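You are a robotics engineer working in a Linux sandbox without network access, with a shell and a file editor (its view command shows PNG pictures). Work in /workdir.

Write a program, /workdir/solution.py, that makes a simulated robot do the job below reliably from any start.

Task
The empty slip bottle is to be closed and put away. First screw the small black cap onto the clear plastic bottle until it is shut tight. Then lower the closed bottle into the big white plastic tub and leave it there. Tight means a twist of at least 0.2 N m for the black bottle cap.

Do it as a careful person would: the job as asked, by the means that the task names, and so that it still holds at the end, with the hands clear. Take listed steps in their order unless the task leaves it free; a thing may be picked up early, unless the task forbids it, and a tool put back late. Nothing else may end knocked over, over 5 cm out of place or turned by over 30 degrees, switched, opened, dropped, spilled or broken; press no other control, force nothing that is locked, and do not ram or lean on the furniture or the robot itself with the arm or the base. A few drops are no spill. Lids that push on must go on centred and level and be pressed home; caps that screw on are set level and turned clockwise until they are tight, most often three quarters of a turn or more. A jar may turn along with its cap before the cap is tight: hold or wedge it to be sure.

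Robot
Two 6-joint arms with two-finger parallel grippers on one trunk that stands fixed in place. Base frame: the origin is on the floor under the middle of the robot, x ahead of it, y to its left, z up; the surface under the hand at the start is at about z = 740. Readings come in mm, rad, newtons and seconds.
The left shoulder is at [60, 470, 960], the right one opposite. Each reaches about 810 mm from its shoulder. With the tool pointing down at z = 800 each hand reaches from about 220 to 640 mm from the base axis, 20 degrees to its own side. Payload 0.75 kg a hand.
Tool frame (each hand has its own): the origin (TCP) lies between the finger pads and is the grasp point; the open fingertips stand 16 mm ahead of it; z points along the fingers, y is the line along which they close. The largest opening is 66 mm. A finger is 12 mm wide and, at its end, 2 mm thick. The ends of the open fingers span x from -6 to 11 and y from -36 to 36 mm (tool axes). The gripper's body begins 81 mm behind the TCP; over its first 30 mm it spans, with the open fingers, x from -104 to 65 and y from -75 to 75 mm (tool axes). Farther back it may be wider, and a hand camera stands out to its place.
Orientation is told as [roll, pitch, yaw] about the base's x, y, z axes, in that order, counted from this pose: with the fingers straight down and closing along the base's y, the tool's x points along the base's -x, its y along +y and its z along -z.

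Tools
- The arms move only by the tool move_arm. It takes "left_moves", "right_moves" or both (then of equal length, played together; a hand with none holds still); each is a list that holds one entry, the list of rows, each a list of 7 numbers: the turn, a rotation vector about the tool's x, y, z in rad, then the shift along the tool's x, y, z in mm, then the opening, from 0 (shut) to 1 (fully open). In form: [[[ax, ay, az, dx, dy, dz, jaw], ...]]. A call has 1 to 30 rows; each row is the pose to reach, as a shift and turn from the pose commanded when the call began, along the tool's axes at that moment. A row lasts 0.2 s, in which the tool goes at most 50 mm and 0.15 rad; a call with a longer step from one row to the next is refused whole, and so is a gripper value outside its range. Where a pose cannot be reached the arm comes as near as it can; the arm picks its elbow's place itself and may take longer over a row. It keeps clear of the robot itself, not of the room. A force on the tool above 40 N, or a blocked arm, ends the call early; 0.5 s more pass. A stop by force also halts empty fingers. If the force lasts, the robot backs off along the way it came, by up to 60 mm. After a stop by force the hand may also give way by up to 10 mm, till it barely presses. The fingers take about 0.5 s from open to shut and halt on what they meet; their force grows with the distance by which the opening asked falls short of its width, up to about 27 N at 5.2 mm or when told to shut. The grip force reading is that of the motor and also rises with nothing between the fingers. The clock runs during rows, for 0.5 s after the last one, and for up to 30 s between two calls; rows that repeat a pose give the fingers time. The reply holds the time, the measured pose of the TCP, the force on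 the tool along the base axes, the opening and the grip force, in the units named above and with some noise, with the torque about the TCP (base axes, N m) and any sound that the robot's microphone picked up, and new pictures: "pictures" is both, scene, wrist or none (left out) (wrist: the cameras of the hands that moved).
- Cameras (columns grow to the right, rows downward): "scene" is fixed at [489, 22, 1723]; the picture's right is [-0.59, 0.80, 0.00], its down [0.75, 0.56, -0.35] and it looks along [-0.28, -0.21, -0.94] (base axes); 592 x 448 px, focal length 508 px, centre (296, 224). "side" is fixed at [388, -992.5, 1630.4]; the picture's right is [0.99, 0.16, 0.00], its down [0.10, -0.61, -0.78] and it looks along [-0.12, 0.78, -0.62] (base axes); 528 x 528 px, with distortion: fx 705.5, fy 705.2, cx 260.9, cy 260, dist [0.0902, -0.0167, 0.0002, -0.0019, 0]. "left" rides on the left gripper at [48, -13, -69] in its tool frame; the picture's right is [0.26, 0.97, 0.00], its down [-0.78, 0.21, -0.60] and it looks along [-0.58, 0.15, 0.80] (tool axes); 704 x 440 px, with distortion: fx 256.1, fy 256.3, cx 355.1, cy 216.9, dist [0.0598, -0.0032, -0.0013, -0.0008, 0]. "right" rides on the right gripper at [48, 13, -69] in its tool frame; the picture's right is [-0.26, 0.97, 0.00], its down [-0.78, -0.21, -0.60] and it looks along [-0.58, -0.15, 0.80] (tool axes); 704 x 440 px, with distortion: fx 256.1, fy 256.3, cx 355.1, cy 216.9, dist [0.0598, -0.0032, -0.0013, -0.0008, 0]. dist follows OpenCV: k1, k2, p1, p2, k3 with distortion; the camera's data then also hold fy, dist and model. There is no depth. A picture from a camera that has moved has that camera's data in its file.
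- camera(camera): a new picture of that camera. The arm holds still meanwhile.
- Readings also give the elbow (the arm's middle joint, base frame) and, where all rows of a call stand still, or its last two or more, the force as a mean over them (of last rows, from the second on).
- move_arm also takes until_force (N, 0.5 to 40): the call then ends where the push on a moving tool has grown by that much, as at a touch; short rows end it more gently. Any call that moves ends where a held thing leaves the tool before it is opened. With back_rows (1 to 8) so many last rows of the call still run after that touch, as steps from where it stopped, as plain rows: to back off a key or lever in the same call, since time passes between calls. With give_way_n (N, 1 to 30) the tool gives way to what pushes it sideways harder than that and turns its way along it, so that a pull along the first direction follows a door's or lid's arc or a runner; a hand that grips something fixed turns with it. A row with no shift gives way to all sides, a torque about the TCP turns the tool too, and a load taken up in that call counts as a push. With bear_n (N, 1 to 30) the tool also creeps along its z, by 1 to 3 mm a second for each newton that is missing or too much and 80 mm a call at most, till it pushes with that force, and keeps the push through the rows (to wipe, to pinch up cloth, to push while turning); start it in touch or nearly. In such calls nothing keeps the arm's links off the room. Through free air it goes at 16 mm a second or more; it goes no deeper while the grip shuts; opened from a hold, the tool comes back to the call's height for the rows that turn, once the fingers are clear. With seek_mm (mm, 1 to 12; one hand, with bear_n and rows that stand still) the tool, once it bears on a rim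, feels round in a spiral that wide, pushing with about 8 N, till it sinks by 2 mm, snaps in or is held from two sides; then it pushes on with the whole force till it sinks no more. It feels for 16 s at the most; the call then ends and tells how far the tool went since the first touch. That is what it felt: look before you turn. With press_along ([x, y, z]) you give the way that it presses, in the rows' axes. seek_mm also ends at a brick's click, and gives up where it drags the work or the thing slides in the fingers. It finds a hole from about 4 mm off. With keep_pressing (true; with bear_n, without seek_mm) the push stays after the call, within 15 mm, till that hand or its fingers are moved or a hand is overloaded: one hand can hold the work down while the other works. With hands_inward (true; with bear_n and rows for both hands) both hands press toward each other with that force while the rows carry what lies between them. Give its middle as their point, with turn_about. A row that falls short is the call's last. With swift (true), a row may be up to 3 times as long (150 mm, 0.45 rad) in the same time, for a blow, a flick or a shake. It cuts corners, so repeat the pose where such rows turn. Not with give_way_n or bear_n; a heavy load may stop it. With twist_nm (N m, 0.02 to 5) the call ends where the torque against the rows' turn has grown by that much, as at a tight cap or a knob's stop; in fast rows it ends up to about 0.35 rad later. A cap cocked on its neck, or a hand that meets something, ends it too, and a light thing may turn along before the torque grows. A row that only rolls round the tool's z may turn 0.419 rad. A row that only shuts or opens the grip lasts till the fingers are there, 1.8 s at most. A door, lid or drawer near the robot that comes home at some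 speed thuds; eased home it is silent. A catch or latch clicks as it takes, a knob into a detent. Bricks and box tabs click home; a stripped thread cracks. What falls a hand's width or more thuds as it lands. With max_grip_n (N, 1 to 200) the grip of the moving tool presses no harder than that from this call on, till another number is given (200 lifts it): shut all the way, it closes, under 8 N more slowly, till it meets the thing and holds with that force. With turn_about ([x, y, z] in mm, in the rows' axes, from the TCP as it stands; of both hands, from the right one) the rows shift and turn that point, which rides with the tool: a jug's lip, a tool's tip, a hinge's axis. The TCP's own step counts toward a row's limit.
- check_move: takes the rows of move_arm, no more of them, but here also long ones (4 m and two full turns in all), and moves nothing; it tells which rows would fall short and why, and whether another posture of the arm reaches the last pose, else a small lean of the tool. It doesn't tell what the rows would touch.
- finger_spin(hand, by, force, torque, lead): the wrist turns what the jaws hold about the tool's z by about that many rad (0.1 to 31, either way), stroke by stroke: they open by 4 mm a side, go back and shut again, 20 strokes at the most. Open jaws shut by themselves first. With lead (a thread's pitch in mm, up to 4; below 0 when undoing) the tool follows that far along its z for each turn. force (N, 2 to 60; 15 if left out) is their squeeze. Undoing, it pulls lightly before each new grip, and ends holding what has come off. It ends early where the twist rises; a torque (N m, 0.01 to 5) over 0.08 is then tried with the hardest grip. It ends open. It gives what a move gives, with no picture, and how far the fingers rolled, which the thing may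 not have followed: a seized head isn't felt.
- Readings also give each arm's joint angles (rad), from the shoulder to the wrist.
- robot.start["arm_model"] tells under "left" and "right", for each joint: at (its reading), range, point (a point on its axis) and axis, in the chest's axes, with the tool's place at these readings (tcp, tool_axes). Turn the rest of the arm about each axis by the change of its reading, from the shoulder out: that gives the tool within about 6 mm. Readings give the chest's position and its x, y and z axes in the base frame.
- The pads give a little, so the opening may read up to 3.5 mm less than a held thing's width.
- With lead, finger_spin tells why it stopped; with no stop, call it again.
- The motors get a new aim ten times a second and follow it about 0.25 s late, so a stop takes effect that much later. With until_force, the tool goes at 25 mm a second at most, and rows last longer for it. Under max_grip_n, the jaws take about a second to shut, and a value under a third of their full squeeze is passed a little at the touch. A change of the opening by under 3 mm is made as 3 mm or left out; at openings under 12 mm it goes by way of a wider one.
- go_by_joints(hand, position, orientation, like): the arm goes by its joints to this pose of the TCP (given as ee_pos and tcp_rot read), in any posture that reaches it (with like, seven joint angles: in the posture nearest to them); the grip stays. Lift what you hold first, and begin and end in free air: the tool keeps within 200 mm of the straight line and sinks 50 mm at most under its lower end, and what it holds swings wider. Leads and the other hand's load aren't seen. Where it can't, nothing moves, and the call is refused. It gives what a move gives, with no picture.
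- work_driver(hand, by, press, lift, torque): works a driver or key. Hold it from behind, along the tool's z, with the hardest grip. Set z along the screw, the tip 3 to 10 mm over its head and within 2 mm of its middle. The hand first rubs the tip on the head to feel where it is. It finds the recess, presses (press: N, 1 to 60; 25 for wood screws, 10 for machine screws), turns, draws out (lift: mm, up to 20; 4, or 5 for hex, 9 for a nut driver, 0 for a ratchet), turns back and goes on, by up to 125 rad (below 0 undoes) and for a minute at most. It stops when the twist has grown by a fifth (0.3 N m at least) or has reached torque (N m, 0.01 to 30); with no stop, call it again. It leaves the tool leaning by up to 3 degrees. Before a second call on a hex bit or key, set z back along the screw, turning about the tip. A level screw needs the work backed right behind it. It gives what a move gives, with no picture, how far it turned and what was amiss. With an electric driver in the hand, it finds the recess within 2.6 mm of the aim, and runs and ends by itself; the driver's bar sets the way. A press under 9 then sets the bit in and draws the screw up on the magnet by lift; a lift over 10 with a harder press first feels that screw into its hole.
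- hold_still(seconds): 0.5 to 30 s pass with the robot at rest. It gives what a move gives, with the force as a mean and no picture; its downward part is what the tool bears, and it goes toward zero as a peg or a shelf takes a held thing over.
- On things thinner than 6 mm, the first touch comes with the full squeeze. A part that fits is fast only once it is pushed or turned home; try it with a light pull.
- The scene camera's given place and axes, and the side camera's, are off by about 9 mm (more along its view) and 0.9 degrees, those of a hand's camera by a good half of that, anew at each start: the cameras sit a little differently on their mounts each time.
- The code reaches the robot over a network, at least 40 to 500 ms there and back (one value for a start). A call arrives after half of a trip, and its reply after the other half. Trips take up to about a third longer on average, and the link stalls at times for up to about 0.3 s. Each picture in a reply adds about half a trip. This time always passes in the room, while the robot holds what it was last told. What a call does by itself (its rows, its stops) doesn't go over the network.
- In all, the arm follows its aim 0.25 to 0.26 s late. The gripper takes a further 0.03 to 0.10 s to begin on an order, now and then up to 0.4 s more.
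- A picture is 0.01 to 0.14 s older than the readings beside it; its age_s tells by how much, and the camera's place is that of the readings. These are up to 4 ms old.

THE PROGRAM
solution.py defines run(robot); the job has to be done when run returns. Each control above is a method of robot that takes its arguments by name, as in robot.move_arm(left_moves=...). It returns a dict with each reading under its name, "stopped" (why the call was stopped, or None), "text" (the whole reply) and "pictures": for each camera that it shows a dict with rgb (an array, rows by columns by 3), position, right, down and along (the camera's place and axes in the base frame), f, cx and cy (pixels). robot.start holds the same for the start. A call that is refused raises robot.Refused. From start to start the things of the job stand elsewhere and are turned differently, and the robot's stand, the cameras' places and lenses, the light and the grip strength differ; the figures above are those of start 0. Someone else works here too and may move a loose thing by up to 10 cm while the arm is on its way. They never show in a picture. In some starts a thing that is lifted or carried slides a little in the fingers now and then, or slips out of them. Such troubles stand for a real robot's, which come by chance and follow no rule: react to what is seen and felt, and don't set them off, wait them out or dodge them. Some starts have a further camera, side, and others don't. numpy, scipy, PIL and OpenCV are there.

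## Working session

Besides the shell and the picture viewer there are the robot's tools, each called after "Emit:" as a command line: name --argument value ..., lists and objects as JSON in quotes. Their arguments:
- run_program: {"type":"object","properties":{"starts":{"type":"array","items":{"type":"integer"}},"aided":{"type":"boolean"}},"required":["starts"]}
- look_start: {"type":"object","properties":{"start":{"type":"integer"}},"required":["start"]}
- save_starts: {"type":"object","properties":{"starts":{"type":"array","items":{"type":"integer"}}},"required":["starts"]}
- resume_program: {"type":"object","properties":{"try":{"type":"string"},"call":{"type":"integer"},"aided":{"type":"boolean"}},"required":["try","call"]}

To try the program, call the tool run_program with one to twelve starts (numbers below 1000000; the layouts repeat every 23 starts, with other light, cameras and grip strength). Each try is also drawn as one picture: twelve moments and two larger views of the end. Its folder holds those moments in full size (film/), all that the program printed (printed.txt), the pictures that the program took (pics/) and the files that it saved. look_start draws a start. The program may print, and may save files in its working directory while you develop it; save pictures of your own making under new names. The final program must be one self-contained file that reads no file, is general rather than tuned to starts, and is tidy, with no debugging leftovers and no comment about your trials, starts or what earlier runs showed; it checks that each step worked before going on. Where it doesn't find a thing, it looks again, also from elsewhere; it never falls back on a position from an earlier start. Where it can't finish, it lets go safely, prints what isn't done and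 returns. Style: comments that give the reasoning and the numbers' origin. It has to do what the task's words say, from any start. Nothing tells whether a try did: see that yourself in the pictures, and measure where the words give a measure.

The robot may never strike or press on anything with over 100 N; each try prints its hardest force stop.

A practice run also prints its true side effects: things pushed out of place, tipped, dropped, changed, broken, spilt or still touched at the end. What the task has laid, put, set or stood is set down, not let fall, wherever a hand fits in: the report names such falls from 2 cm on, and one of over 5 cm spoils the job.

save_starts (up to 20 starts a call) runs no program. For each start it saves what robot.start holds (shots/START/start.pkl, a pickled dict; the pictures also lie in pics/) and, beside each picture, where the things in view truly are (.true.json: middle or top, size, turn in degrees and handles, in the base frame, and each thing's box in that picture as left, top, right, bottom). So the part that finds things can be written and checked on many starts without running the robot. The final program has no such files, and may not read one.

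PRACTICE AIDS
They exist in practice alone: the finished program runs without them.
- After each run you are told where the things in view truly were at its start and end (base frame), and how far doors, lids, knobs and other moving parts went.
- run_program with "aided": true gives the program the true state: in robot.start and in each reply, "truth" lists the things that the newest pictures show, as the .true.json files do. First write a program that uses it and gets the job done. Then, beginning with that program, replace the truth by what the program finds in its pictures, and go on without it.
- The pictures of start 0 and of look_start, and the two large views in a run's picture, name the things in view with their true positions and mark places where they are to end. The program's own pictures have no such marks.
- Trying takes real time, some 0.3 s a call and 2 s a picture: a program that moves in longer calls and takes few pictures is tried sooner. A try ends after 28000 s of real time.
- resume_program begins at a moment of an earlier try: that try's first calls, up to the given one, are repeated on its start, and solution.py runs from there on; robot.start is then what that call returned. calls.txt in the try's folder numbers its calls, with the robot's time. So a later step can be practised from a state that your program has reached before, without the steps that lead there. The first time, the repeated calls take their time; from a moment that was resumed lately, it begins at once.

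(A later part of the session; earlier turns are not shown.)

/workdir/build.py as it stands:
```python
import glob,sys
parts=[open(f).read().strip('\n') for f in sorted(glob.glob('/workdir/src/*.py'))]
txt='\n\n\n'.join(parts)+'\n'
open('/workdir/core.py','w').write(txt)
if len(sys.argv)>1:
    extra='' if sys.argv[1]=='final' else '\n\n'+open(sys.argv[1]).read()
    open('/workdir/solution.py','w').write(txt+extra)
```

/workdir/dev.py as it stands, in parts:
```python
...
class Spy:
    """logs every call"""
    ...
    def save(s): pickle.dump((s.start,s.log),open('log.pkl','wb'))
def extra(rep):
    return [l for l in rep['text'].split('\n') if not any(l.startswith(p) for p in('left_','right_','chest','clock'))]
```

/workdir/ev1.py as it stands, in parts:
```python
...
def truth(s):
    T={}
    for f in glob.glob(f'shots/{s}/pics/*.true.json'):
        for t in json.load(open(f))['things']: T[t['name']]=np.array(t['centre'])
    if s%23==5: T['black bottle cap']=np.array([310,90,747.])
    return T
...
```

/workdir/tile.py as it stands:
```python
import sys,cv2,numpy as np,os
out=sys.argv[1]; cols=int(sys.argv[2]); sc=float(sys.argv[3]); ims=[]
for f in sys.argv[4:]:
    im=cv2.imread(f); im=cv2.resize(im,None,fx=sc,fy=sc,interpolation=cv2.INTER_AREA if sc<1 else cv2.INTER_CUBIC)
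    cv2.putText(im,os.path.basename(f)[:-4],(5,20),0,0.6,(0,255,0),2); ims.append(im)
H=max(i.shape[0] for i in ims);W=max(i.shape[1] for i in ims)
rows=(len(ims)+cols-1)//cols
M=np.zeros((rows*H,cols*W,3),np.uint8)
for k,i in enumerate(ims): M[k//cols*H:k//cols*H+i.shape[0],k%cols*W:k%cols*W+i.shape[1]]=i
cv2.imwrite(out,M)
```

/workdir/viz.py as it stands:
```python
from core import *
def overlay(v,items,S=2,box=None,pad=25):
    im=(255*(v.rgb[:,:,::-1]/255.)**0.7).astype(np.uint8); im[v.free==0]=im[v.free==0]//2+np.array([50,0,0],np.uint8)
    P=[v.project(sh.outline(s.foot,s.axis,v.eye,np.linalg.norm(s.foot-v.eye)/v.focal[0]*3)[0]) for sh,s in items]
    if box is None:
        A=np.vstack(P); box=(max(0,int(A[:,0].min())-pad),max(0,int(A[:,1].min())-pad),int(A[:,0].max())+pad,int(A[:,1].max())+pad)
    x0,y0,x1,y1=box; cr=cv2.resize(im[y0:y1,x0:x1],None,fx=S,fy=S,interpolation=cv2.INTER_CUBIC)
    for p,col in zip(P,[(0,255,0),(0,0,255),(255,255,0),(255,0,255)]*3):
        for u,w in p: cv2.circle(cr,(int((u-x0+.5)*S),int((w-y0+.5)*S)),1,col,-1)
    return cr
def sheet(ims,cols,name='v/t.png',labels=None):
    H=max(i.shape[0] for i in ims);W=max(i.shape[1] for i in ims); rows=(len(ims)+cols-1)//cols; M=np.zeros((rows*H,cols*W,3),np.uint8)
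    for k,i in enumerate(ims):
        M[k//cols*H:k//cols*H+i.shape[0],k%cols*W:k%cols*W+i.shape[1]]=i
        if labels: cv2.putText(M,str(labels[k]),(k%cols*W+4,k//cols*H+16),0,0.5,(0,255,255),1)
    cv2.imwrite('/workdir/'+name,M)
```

```bash
cd /workdir
head -42 runs/005_start4/printed.txt | cut -c1-170; cd runs/005_start4/pics; python3 /workdir/tile.py /workdir/v/t.png 2 1.2 $(ls *_left.png | sed -n '8p') $(ls *_left.png | tail -1)
```

```text
 [1] 2.3 r [278.7, -401.4, 1102.7] F[10.3, 4.7, 6.4] Tz-0.06 w65.9 q7 0.298   
 [2] 4.9 l [359.2, 140.7, 931.5] F[1.0, -2.6, 6.6] Tz0.03 w65.9 q7 0.003   
cal 0.8491394587616179 [-1.8 -5.4  1.8] [-0.3 -0.1  0.3]
 [4] 7.3 l [360.8, 139.8, 829.1] F[2.1, -2.3, 6.5] Tz0.04 w65.9 q7 0.0   
cal 0.8627372443810558 [-2.  -5.3  1.3] [-0.3 -0.   0.3]
cap [360.7 137.1 736.4] tilt [-2.6  0.3] 0.68 1.00 in tool [-1.9 -1.9 92.7] [ 2.  -1.8]
 [7] 10.6 l [361.0, 139.0, 782.2] F[1.7, -3.3, 6.5] Tz-0.07 w65.9 q7 -0.047   
[[ -2.5 -22.   -9.   -4.   -9.2  -1.6]
 [  4.   14.7   8.4   1.2   3.    4. ]]
cap [360.5 137.5 737.4] tilt [-2.3 -0.2] 0.76 1.00 in tool [ 0.4  0.3 44.8] [-0.7 -0.3]
 [9] 12.3 l [361.1, 138.5, 775.1] F[3.3, -1.8, 5.9] Tz0.02 w65.9 q7 -0.035   
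[[ -2.5 -22.   -9.   -1.9 -12.2  -1.6]
 [  3.6  11.5  13.6   1.2   3.    3.5]]
cap [360.5 137.7 737.3] tilt [-2.1 -0.3] 0.75 1.00 in tool [ 1.  -0.1 37.8] [-0.2 -0. ]
 [11] 13.9 l [359.2, 139.8, 772.6] F[10.0, -10.7, -5.9] Tz-0.05 w65.9 q7 -0.024   
 [12] 14.9 l [361.2, 138.3, 775.3] F[-2.2, 1.5, -9.6] Tz-0.05 w65.9 q7 -0.026   
 [13] 16.0 l [361.2, 138.3, 775.6] F[8.8, -11.8, -9.0] Tz-0.07 w65.9 q7 -0.021   
 [14] 17.0 l [359.7, 139.9, 774.7] F[10.8, -12.9, -6.9] Tz-0.01 w65.9 q7 -0.021   
 [15] 18.0 l [360.1, 139.6, 774.7] F[10.1, -12.2, -8.3] Tz-0.05 w65.9 q7 -0.033   
[[ -2.7 -29.9  -5.1   0.9 -11.4  -3.4]
 [  1.9  11.5  12.8   2.6   3.    0.3]]
cap [360.8 138.  737.4] tilt [-2.1 -0.4] 0.74 1.00 in tool [-0.5  0.1 37.3] [ 0.1 -0.1]
 [17] 20.0 l [361.9, 137.7, 758.4] F[-7.7, 7.8, 5.0] Tz-0.03 w65.9 q7 -0.03   
 [18] 21.0 l [361.1, 138.7, 756.9] F[-9.6, 9.4, 4.2] Tz0.0 w65.9 q7 -0.03   
cap [360.9 137.7 737.7] tilt [-2. -1.] 0.68 1.00 in tool [ 0.1 -0.4 19.2] [-0.4 -0.2]
 [20] 23.2 l [361.0, 138.8, 756.9] F[-8.9, 8.4, 4.0] Tz-0.01 w38.9 q7 -0.03 {'max_grip_n': 200}   bottle[384.0, 29.0, 804.0] y-80 t0 cap[360.0, 141.0, 748.0] y-90 t0
cap [361.2 138.3 738.2] tilt [-2.1 -0.4] 0.88 0.71 in tool [ 0.1  0.2 18.7] [-0. -0.]
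 [22] 26.0 l [360.1, 139.0, 927.0] F[-0.8, -1.3, -10.6] Tz0.01 w38.9 q7 -0.023    bottle[384.0, 29.0, 804.0] y-80 t0 cap[359.0, 141.0, 918.0] y-90 t1
 [23] 27.8 l [383.4, 28.8, 928.0] F[-15.3, 21.6, -4.2] Tz0.04 w38.9 q7 -0.003    bottle[384.0, 29.0, 804.0] y-80 t0 cap[383.0, 31.0, 919.0] y-96 t0
 [24] 28.8 l [383.6, 28.5, 929.8] F[-15.9, 20.8, -4.1] Tz0.01 w38.9 q7 -0.005    bottle[384.0, 29.0, 804.0] y-80 t0 cap[383.0, 30.0, 921.0] y-96 t0
held [384.   28.2 910.7] tilt [-2.1 -0.2] 0.96 0.73 in tool [ 0.1  0.5 19.1] [ 0.2 -0.4]
bottle [384.7  26.3 738.8] tilt [-0.5  0. ] 0.89 0.76 in tool [  2.6   2.6 191. ] [-0.6  1.1]
   gap 41.957435381000906 side [-0.8  0.4 -0. ] angle 1.6553988477260226
held [384.1  28.3 910.8] tilt [-2.1 -0.3] 0.97 0.73 in tool [-0.   0.6 19. ] [ 0.1 -0.4]
bottle [384.7  26.4 738.7] tilt [-0.5 -0. ] 0.91 0.77 in tool [  2.6   2.7 191.1] [-0.7  1.1]
   gap 42.185225027341964 side [-0.6  0.5 -0. ] angle 1.6916510143804135
 [27] 32.5 l [383.9, 29.1, 908.2] F[-1.2, 2.8, 3.9] Tz-0.05 w38.9 q7 -0.007    bottle[384.0, 29.0, 804.0] y-80 t0 cap[383.0, 31.0, 899.0] y-96 t2
 [28] 33.5 l [384.8, 28.1, 907.0] F[-15.8, 22.3, -3.1] Tz-0.02 w38.9 q7 -0.002    bottle[384.0, 29.0, 804.0] y-80 t0 cap[384.0, 30.0, 898.0] y-96 t2
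 [29] 34.5 l [383.8, 27.2, 906.7] F[6.4, -8.9, -3.7] Tz-0.01 w38.9 q7 0.007    bottle[384.0, 29.0, 804.0] y-80 t0 cap[383.0, 29.0, 898.0] y-96 t2
 [30] 35.5 l [383.5, 26.8, 907.0] F[13.3, -17.7, -0.1] Tz0.01 w38.9 q7 0.002    bottle[384.0, 29.0, 804.0] y-80 t0 cap[383.0, 29.0, 898.0] y-96 t2
 [31] 36.4 l [383.8, 27.0, 907.7] F[9.7, -14.2, -2.2] Tz0.02 w38.9 q7 0.002    bottle[384.0, 29.0, 804.0] y-80 t0 cap[383.0, 29.0, 898.0] y-96 t2
[[ -3.4 -32.4   1.7  -3.9  -5.3  -5.3]
```

View /workdir/v/t.png

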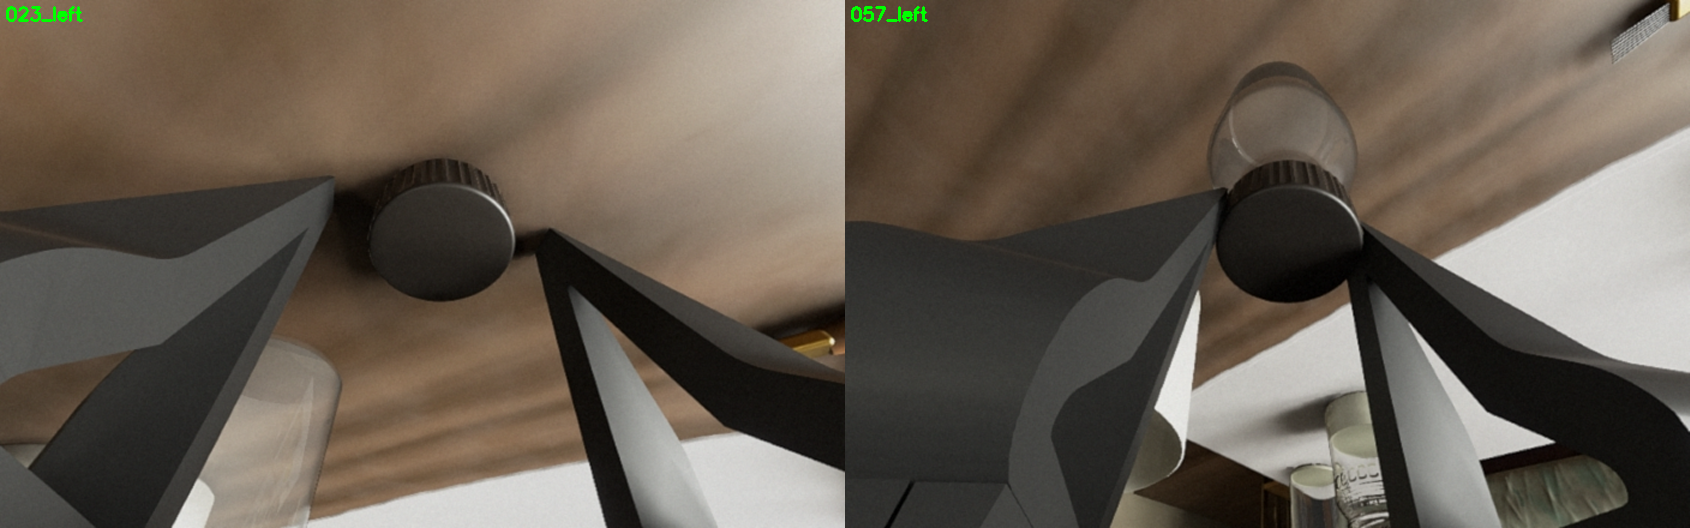

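```bash
cd /workdir; cat > x2.py <<'E'
import sys; sys.path.insert(0,'/workdir')
from dev import *
def run(robot):
    print('arm_model' in robot.start)
    r=Spy(robot,2)
    def mv(rows,**kw):
        rep=r.move_arm(left_moves=[[list(map(float,x)) for x in rows]],pictures='none',**kw); print('   ',extra(rep),rep['left_torque']); return rep
    r.camera(camera='left')
    print(r.truth['slip bottle'],r.truth['black bottle cap'])
    mv([[0,0,0,0,0,0,0]]*10,bear_n=5)
    mv([[0,0,0,0,0,0,0]]*10,bear_n=5)
    r.camera(camera='left')
    for i in range(7):
        rep=mv([[0,0,0.1*k,0,0,0,0] for k in range(1,5)],bear_n=8,twist_nm=0.3)
    r.camera(camera='left')
    mv([[0,0,0,0,0,0,0.8]]*2)
    mv([[0,0,-0.4*k,0,0,0,0.8] for k in range(1,14)])
    mv([[0,0,0,0,0,0,0]]*2)
    for i in range(12):
        rep=mv([[0,0,0.1*k,0,0,0,0] for k in range(1,5)],bear_n=25,twist_nm=0.4)
    r.camera(camera='left')
    print(r.truth['slip bottle'],r.truth['black bottle cap'])
    r.save()
E
python3 build.py x2.py
```

```text
(no output)
```

Emit:
resume_program --try "005_start4" --call 47 --aided true

```text
start 4: the program ran to its end; ended at 97 s after 28 calls; force stops 1, the hardest at 40 N; side effects: slip bottle is still touched; slip bottle/cap is still touched; picture: runs/006_start4/film.png
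truly, at the start (base frame, mm): slip bottle middle [384.0, 29.0, 804.0], turned -80.0 degrees; reclaim tub middle [405.0, -182.0, 805.0], turned 145.0 degrees; black bottle cap middle [360.0, 140.0, 747.0], turned -90.0 degrees; wire scoring tool middle [473.0, 259.0, 746.0], turned -86.0 degrees; wooden spoon middle [512.0, 400.0, 747.0], turned -89.0 degrees
truly, at the end (base frame, mm): slip bottle middle [389.0, -2.0, 806.0], turned 10.0 degrees; reclaim tub middle [405.0, -182.0, 805.0], turned 145.0 degrees; black bottle cap middle [391.0, 1.0, 868.0], turned -151.0 degrees; slip jar middle [729.0, -117.0, 806.0], turned -92.0 degrees
25, 'twist_nm': 0.4}   bottle[385.0, 16.0, 804.0] y131 t0 cap[385.0, 16.0, 867.0] y-27 t0
    ["left joints allow a turn about the tool's z of: [2.967, -2.967]"] [0.06, 0.46, 0.36]
 [22] 88.6 l [386.4, 12.3, 863.4] F[-1.0, -3.1, 31.4] Tz0.37 w38.6 q7 -0.356 {'bear_n': 25, 'twist_nm': 0.4}   bottle[386.0, 17.0, 804.0] y109 t0 cap[386.0, 17.0, 867.0] y-49 t0
    ["left joints allow a turn about the tool's z of: [2.618, -3.316]"] [0.38, 0.63, 0.37]
 [23] 90.2 l [384.3, 11.0, 863.2] F[0.3, -6.5, 31.2] Tz0.32 w38.7 q7 -0.764 {'bear_n': 25, 'twist_nm': 0.4}   bottle[386.0, 15.0, 804.0] y87 t0 cap[386.0, 15.0, 867.0] y-72 t0
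    ["left joints allow a turn about the tool's z of: [2.269, -3.84]"] [0.34, 0.6, 0.32]
 [24] 91.8 l [382.1, 10.5, 862.6] F[-9.8, 7.1, 27.6] Tz0.41 w39.2 q7 -1.154 {'bear_n': 25, 'twist_nm': 0.4}   bottle[385.0, 13.0, 804.0] y65 t1 cap[385.0, 14.0, 867.0] y-94 t1
    ["left joints allow a turn about the tool's z of: [1.745, -4.189]"] [0.01, 0.49, 0.41]
 [25] 93.1 l [382.7, 10.8, 863.3] F[-1.6, 2.9, 2.5] Tz-0.1 w39.4 q7 -1.306 {'bear_n': 25, 'twist_nm': 0.4} stopped in row 3 (left hand): the force on the tool passed its limit at 40 N (the readings are from after the stop); the commanded pose is now the measured one  bottle[387.0, 14.0, 805.0] y56 t1 cap[387.0, 14.0, 867.0] y-103 t1
    ["left joints allow a turn about the tool's z of: [1.745, -4.363]", 'stops so far: 1, the hardest at 40 N', 'stopped in row 3 (left hand): the force on the tool passed its limit at 40 N (the readings are from after the stop); the commanded pose is now the measured one'] [0.1, -0.05, -0.1]
 [26] 94.7 l [383.1, 4.4, 863.9] F[2.9, -4.7, 20.7] Tz0.2 w39.2 q7 -1.67 {'bear_n': 25, 'twist_nm': 0.4}   bottle[388.0, 4.0, 805.0] y35 t2 cap[388.0, 6.0, 868.0] y-126 t3
    ["left joints allow a turn about the tool's z of: [1.222, -4.712]", 'stops so far: 1, the hardest at 40 N'] [1.29, 0.87, 0.2]
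 [27] 96.2 l [385.7, 0.6, 863.9] F[6.5, -9.9, 28.3] Tz0.3 w39.4 q7 -2.072 {'bear_n': 25, 'twist_nm': 0.4}   bottle[389.0, -2.0, 806.0] y11 t3 cap[391.0, 1.0, 868.0] y-150 t3
    ["left joints allow a turn about the tool's z of: [0.873, -5.061]", 'stops so far: 1, the hardest at 40 N'] [1.57, 0.68, 0.3]
{'name': 'slip bottle', 'centre': [389.0, -2.0, 806.0], 'size': [66.0, 66.0, 130.0], 'yaw': 10.0, 'tilt': 3, 'foot_top_z': [738.0, 873.0]} {'name': 'black bottle cap', 'centre': [391.0, 1.0, 868.0], 'size': [40.0, 40.0, 16.0], 'yaw': -151.0, 'tilt': 3, 'foot_top_z': [859.0, 878.0]}
```

```bash
cd /workdir; grep -v "joints allow" runs/006_start4/printed.txt | sed "s/{'bear_n': /b/; s/'twist_nm'/tw/" | head -26 | cut -c1-260; grep -v "joints allow" runs/006_start4/printed.txt | grep -c . ; grep "joints allow" runs/006_start4/printed.txt | grep -v '\]"\] ' | cut -c60-300 | head -5
```

```text
True
{'name': 'slip bottle', 'centre': [384.0, 29.0, 804.0], 'size': [66.0, 66.0, 130.0], 'yaw': -80.0, 'tilt': 0, 'foot_top_z': [739.0, 869.0]} {'name': 'black bottle cap', 'centre': [383.0, 30.0, 883.0], 'size': [40.0, 40.0, 16.0], 'yaw': -95.0, 'tilt': 2, 'foot_
 [2] 55.0 l [384.4, 26.4, 877.9] F[7.5, -8.8, 13.7] Tz0.0 w38.9 q7 0.012 b5}   bottle[383.0, 30.0, 805.0] y-80 t2 cap[384.0, 29.0, 869.0] y-95 t2
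 [3] 57.8 l [384.3, 26.4, 877.9] F[1.9, -1.3, 9.9] Tz-0.04 w38.9 q7 0.012 b5}   bottle[383.0, 30.0, 805.0] y-80 t1 cap[384.0, 29.0, 869.0] y-95 t1
 [5] 60.0 l [385.7, 25.8, 877.4] F[9.9, -10.7, 15.5] Tz0.06 w38.9 q7 -0.387 b8, tw: 0.3}   bottle[386.0, 29.0, 805.0] y-88 t1 cap[386.0, 28.0, 869.0] y-118 t1
 [6] 61.5 l [384.9, 25.4, 877.3] F[3.1, -3.5, 11.9] Tz0.1 w38.9 q7 -0.775 b8, tw: 0.3}   bottle[386.0, 28.0, 805.0] y-90 t1 cap[385.0, 28.0, 868.0] y-140 t1
 [7] 63.3 l [385.1, 25.4, 876.9] F[1.3, -2.2, 15.6] Tz0.05 w38.7 q7 -1.182 b8, tw: 0.3}   bottle[387.0, 27.0, 805.0] y-94 t1 cap[386.0, 27.0, 868.0] y-164 t1
 [8] 64.9 l [385.3, 25.1, 876.4] F[4.4, -6.4, 12.3] Tz-0.01 w38.7 q7 -1.585 b8, tw: 0.3}   bottle[387.0, 26.0, 804.0] y-96 t1 cap[387.0, 27.0, 868.0] y173 t1
 [9] 66.5 l [385.0, 25.1, 876.2] F[7.3, -10.3, 14.2] Tz0.06 w38.7 q7 -1.984 b8, tw: 0.3}   bottle[387.0, 26.0, 804.0] y-97 t1 cap[387.0, 26.0, 867.0] y150 t1
 [10] 68.1 l [385.0, 25.2, 875.9] F[-1.3, 3.1, 10.8] Tz0.03 w38.7 q7 -2.381 b8, tw: 0.3}   bottle[387.0, 25.0, 804.0] y-98 t0 cap[387.0, 26.0, 867.0] y127 t1
 [11] 69.7 l [385.2, 25.2, 875.5] F[-0.3, -0.1, 13.0] Tz0.03 w38.9 q7 -2.782 b8, tw: 0.3}   bottle[387.0, 25.0, 804.0] y-100 t0 cap[387.0, 25.0, 867.0] y104 t0
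 [13] 72.3 l [385.4, 25.2, 875.7] F[0.6, -1.7, 0.0] Tz0.02 w52.8 q7 -2.786    bottle[387.0, 24.0, 804.0] y-100 t0 cap[387.0, 24.0, 867.0] y104 t0
 [14] 75.7 l [383.3, 27.4, 862.7] F[-9.2, 10.9, 1.5] Tz0.02 w52.8 q7 2.396    bottle[387.0, 24.0, 804.0] y-100 t0 cap[387.0, 24.0, 867.0] y104 t0
 [15] 77.1 l [383.3, 27.2, 862.4] F[9.0, -14.2, 9.8] Tz0.01 w39.0 q7 2.41    bottle[383.0, 25.0, 804.0] y-100 t0 cap[383.0, 24.0, 867.0] y105 t0
 [16] 78.9 l [386.9, 21.0, 862.7] F[10.0, -14.8, 23.4] Tz0.16 w38.2 q7 2.023 b25, tw: 0.4}   bottle[386.0, 18.0, 804.0] y-120 t0 cap[386.0, 18.0, 867.0] y84 t0
 [17] 80.5 l [384.6, 17.1, 862.5] F[0.7, -3.1, 25.3] Tz0.3 w38.6 q7 1.632 b25, tw: 0.4}   bottle[382.0, 14.0, 804.0] y-142 t1 cap[382.0, 15.0, 867.0] y62 t1
 [18] 82.1 l [384.9, 15.6, 862.4] F[3.2, -9.1, 28.1] Tz0.36 w38.9 q7 1.237 b25, tw: 0.4}   bottle[382.0, 14.0, 804.0] y-163 t0 cap[382.0, 14.0, 867.0] y40 t0
 [19] 83.6 l [386.5, 15.0, 862.5] F[11.3, -18.1, 32.7] Tz0.38 w38.9 q7 0.84 b25, tw: 0.4}   bottle[383.0, 15.0, 804.0] y174 t0 cap[383.0, 15.0, 867.0] y16 t0
 [20] 85.4 l [386.3, 14.4, 862.8] F[-4.4, 2.5, 27.9] Tz0.37 w38.7 q7 0.447 b25, tw: 0.4}   bottle[383.0, 16.0, 804.0] y153 t0 cap[383.0, 16.0, 867.0] y-5 t0
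 [21] 87.0 l [387.3, 12.7, 863.2] F[-2.8, -0.4, 28.9] Tz0.36 w38.4 q7 0.045 b25, tw: 0.4}   bottle[385.0, 16.0, 804.0] y131 t0 cap[385.0, 16.0, 867.0] y-27 t0
 [22] 88.6 l [386.4, 12.3, 863.4] F[-1.0, -3.1, 31.4] Tz0.37 w38.6 q7 -0.356 b25, tw: 0.4}   bottle[386.0, 17.0, 804.0] y109 t0 cap[386.0, 17.0, 867.0] y-49 t0
 [23] 90.2 l [384.3, 11.0, 863.2] F[0.3, -6.5, 31.2] Tz0.32 w38.7 q7 -0.764 b25, tw: 0.4}   bottle[386.0, 15.0, 804.0] y87 t0 cap[386.0, 15.0, 867.0] y-72 t0
 [24] 91.8 l [382.1, 10.5, 862.6] F[-9.8, 7.1, 27.6] Tz0.41 w39.2 q7 -1.154 b25, tw: 0.4}   bottle[385.0, 13.0, 804.0] y65 t1 cap[385.0, 14.0, 867.0] y-94 t1
 [25] 93.1 l [382.7, 10.8, 863.3] F[-1.6, 2.9, 2.5] Tz-0.1 w39.4 q7 -1.306 b25, tw: 0.4} stopped in row 3 (left hand): the force on the tool passed its limit at 40 N (the readings are from after the stop); the commanded pose is now the measured one  bottle[387
 [26] 94.7 l [383.1, 4.4, 863.9] F[2.9, -4.7, 20.7] Tz0.2 w39.2 q7 -1.67 b25, tw: 0.4}   bottle[388.0, 4.0, 805.0] y35 t2 cap[388.0, 6.0, 868.0] y-126 t3
 [27] 96.2 l [385.7, 0.6, 863.9] F[6.5, -9.9, 28.3] Tz0.3 w39.4 q7 -2.072 b25, tw: 0.4}   bottle[389.0, -2.0, 806.0] y11 t3 cap[391.0, 1.0, 868.0] y-150 t3
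27
5, -4.363]", 'stops so far: 1, the hardest at 40 N', 'stopped in row 3 (left hand): the force on the tool passed its limit at 40 N (the readings are from after the stop); the commanded pose is now the measured one'] [0.1, -0.05, -0.1]
2, -4.712]", 'stops so far: 1, the hardest at 40 N'] [1.29, 0.87, 0.2]
3, -5.061]", 'stops so far: 1, the hardest at 40 N'] [1.57, 0.68, 0.3]
```

```bash
cd /workdir
cat >> dev.py <<'E'
def rel(r):
    b=r.truth['slip bottle']; c=r.truth['black bottle cap']
    return f"rel {(c['yaw']-b['yaw']+180)%360-180:.0f} bot {b['centre']} y{b['yaw']:.0f} t{b['tilt']} cap {c['centre']} t{c['tilt']}"
E
cat > x2.py <<'E'
import sys; sys.path.insert(0,'/workdir')
from dev import *
def run(robot):
    r=Spy(robot,0)
    def mv(rows,**kw):
        rep=r.move_arm(left_moves=[[list(map(float,x)) for x in rows]],pictures='none',**kw)
        print(len(r.log),rep['left_ee_pos'],'F',rep['left_ft_force'],'T',rep['left_torque'],rep['left_gripper_width'],'q7',rep['left_joint angles'][6],rel(r),(rep['stopped'] or '')[:150],extra(rep)[1:] if not rep['stopped'] else ''); return rep
    r.camera(camera='left')
    mv([[0,0,-0.4*k,0,0,0,0] for k in range(1,8)])
    mv([[0,0,0,0,0,0,0]]*10,bear_n=5)
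    for i in range(9):
        rep=mv([[0,0,0.1*k,0,0,0,0] for k in range(1,5)],bear_n=10,twist_nm=0.3)
    for i in range(10):
        rep=mv([[0,0,0.05*k,0,0,0,0] for k in range(1,5)],bear_n=22,twist_nm=0.4)
    r.camera(camera='left')
    r.save()
E
python3 build.py x2.py
```

```text
(no output)
```

Emit:
resume_program --try "005_start4" --call 47 --aided true

```text
start 4: the program ran to its end; ended at 88 s after 23 calls; force stops 0; side effects: slip bottle/cap is still touched; picture: runs/007_start4/film.png
truly, at the start (base frame, mm): slip bottle middle [384.0, 29.0, 804.0], turned -80.0 degrees; reclaim tub middle [405.0, -182.0, 805.0], turned 145.0 degrees; black bottle cap middle [360.0, 140.0, 747.0], turned -90.0 degrees; wire scoring tool middle [473.0, 259.0, 746.0], turned -86.0 degrees; wooden spoon middle [512.0, 400.0, 747.0], turned -89.0 degrees
truly, at the end (base frame, mm): slip bottle middle [391.0, 19.0, 804.0], turned -105.0 degrees; reclaim tub middle [405.0, -182.0, 805.0], turned 145.0 degrees; black bottle cap middle [391.0, 19.0, 865.0], turned 104.0 degrees; wire scoring tool middle [473.0, 259.0, 746.0], turned -86.0 degrees; slip jar middle [729.0, -117.0, 806.0], turned -92.0 degrees
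5 t0 cap [387.0, 25.0, 868.0] t1  []
7 [387.6, 24.6, 876.1] F [9.2, -11.4, 15.0] T [0.21, 0.21, 0.0] 38.9 q7 1.222 rel 70 bot [387.0, 24.0, 804.0] y-96 t1 cap [387.0, 25.0, 868.0] t1  []
8 [386.8, 24.0, 875.8] F [9.5, -13.1, 14.5] T [0.28, 0.22, 0.04] 38.9 q7 0.819 rel 47 bot [386.0, 25.0, 805.0] y-96 t1 cap [386.0, 25.0, 868.0] t1  []
9 [386.2, 23.5, 875.4] F [10.3, -14.2, 15.9] T [0.18, 0.55, 0.1] 38.9 q7 0.422 rel 25 bot [386.0, 25.0, 805.0] y-97 t1 cap [385.0, 25.0, 867.0] t1  []
10 [385.0, 23.2, 875.2] F [-0.1, 1.3, 11.3] T [-0.13, 0.05, 0.04] 38.9 q7 0.021 rel 3 bot [386.0, 25.0, 805.0] y-98 t1 cap [385.0, 25.0, 867.0] t1  []
11 [384.5, 22.7, 875.0] F [4.7, -7.0, 16.5] T [0.37, 0.66, 0.08] 38.9 q7 -0.377 rel -19 bot [386.0, 24.0, 805.0] y-99 t1 cap [385.0, 25.0, 867.0] t1  []
12 [385.4, 23.1, 873.9] F [9.7, -12.3, 14.1] T [-0.08, -0.02, 0.05] 38.9 q7 -0.782 rel -42 bot [386.0, 24.0, 804.0] y-99 t1 cap [386.0, 25.0, 866.0] t1  []
13 [385.7, 21.4, 873.4] F [-1.9, 2.5, 20.9] T [-0.04, 0.14, 0.1] 38.9 q7 -0.976 rel -52 bot [387.0, 23.0, 804.0] y-100 t0 cap [387.0, 23.0, 866.0] t0  []
14 [386.6, 20.2, 871.1] F [7.9, -11.6, 27.9] T [0.46, 0.45, 0.11] 39.0 q7 -1.175 rel -64 bot [387.0, 23.0, 804.0] y-100 t1 cap [388.0, 22.0, 866.0] t0  []
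15 [386.7, 20.1, 870.9] F [4.3, -5.2, 26.3] T [0.41, 0.48, 0.11] 39.0 q7 -1.375 rel -74 bot [388.0, 22.0, 804.0] y-101 t0 cap [388.0, 22.0, 866.0] t0  []
16 [387.0, 19.8, 870.6] F [5.5, -6.7, 26.8] T [0.44, 0.43, 0.07] 39.0 q7 -1.578 rel -86 bot [388.0, 22.0, 804.0] y-101 t0 cap [389.0, 21.0, 866.0] t0  []
17 [387.3, 19.6, 870.6] F [4.0, -7.4, 27.5] T [0.44, 0.4, 0.11] 39.0 q7 -1.775 rel -96 bot [389.0, 21.0, 804.0] y-102 t0 cap [389.0, 21.0, 866.0] t0  []
18 [387.7, 19.6, 868.3] F [-7.0, 8.5, 22.8] T [-0.27, -0.08, 0.09] 38.9 q7 -1.976 rel -108 bot [389.0, 21.0, 804.0] y-102 t0 cap [389.0, 21.0, 866.0] t0  []
19 [388.1, 18.9, 868.1] F [-1.3, 1.9, 27.9] T [0.34, 0.36, 0.08] 38.9 q7 -2.175 rel -118 bot [390.0, 20.0, 804.0] y-103 t1 cap [390.0, 20.0, 866.0] t1  []
20 [388.8, 19.2, 866.5] F [5.2, -8.0, 28.7] T [0.42, 0.36, 0.14] 38.7 q7 -2.377 rel -129 bot [390.0, 20.0, 804.0] y-104 t0 cap [390.0, 19.0, 865.0] t0  []
21 [389.1, 18.8, 866.0] F [-10.3, 14.4, 25.6] T [-0.15, -0.02, 0.1] 38.7 q7 -2.578 rel -140 bot [390.0, 19.0, 804.0] y-104 t0 cap [391.0, 19.0, 865.0] t0  []
22 [389.3, 18.8, 865.5] F [-7.4, 11.6, 27.1] T [0.36, 0.36, 0.09] 38.7 q7 -2.779 rel -151 bot [390.0, 19.0, 804.0] y-105 t0 cap [391.0, 19.0, 865.0] t0  []
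```

```bash
cd /workdir; head -8 $(ls -d runs/* | tail -1)/printed.txt | cut -c1-200
```

```text
2 [382.9, 28.4, 890.5] F [-12.7, 19.1, -1.1] T [-0.37, -0.13, -0.02] 38.9 q7 2.812 rel 145 bot [384.0, 29.0, 804.0] y-80 t0 cap [384.0, 28.0, 882.0] t1  []
3 [384.4, 26.2, 884.1] F [1.5, -1.0, 10.3] T [0.21, 0.1, -0.01] 38.7 q7 2.813 rel 145 bot [384.0, 29.0, 804.0] y-80 t0 cap [385.0, 26.0, 876.0] t6  []
4 [385.2, 25.8, 877.6] F [11.9, -15.1, 15.5] T [0.32, 0.46, 0.08] 38.7 q7 2.419 rel 130 bot [386.0, 27.0, 805.0] y-87 t2 cap [385.0, 25.0, 869.0] t2  []
5 [385.2, 25.7, 877.4] F [0.7, 0.8, 8.6] T [-0.32, -0.14, 0.06] 38.7 q7 2.021 rel 110 bot [386.0, 26.0, 805.0] y-90 t2 cap [385.0, 25.0, 869.0] t2  []
6 [387.7, 24.8, 876.3] F [12.1, -14.8, 20.5] T [0.49, 0.6, 0.06] 38.9 q7 1.618 rel 92 bot [387.0, 25.0, 804.0] y-95 t0 cap [387.0, 25.0, 868.0] t1  []
7 [387.6, 24.6, 876.1] F [9.2, -11.4, 15.0] T [0.21, 0.21, 0.0] 38.9 q7 1.222 rel 70 bot [387.0, 24.0, 804.0] y-96 t1 cap [387.0, 25.0, 868.0] t1  []
8 [386.8, 24.0, 875.8] F [9.5, -13.1, 14.5] T [0.28, 0.22, 0.04] 38.9 q7 0.819 rel 47 bot [386.0, 25.0, 805.0] y-96 t1 cap [386.0, 25.0, 868.0] t1  []
9 [386.2, 23.5, 875.4] F [10.3, -14.2, 15.9] T [0.18, 0.55, 0.1] 38.9 q7 0.422 rel 25 bot [386.0, 25.0, 805.0] y-97 t1 cap [385.0, 25.0, 867.0] t1  []
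```

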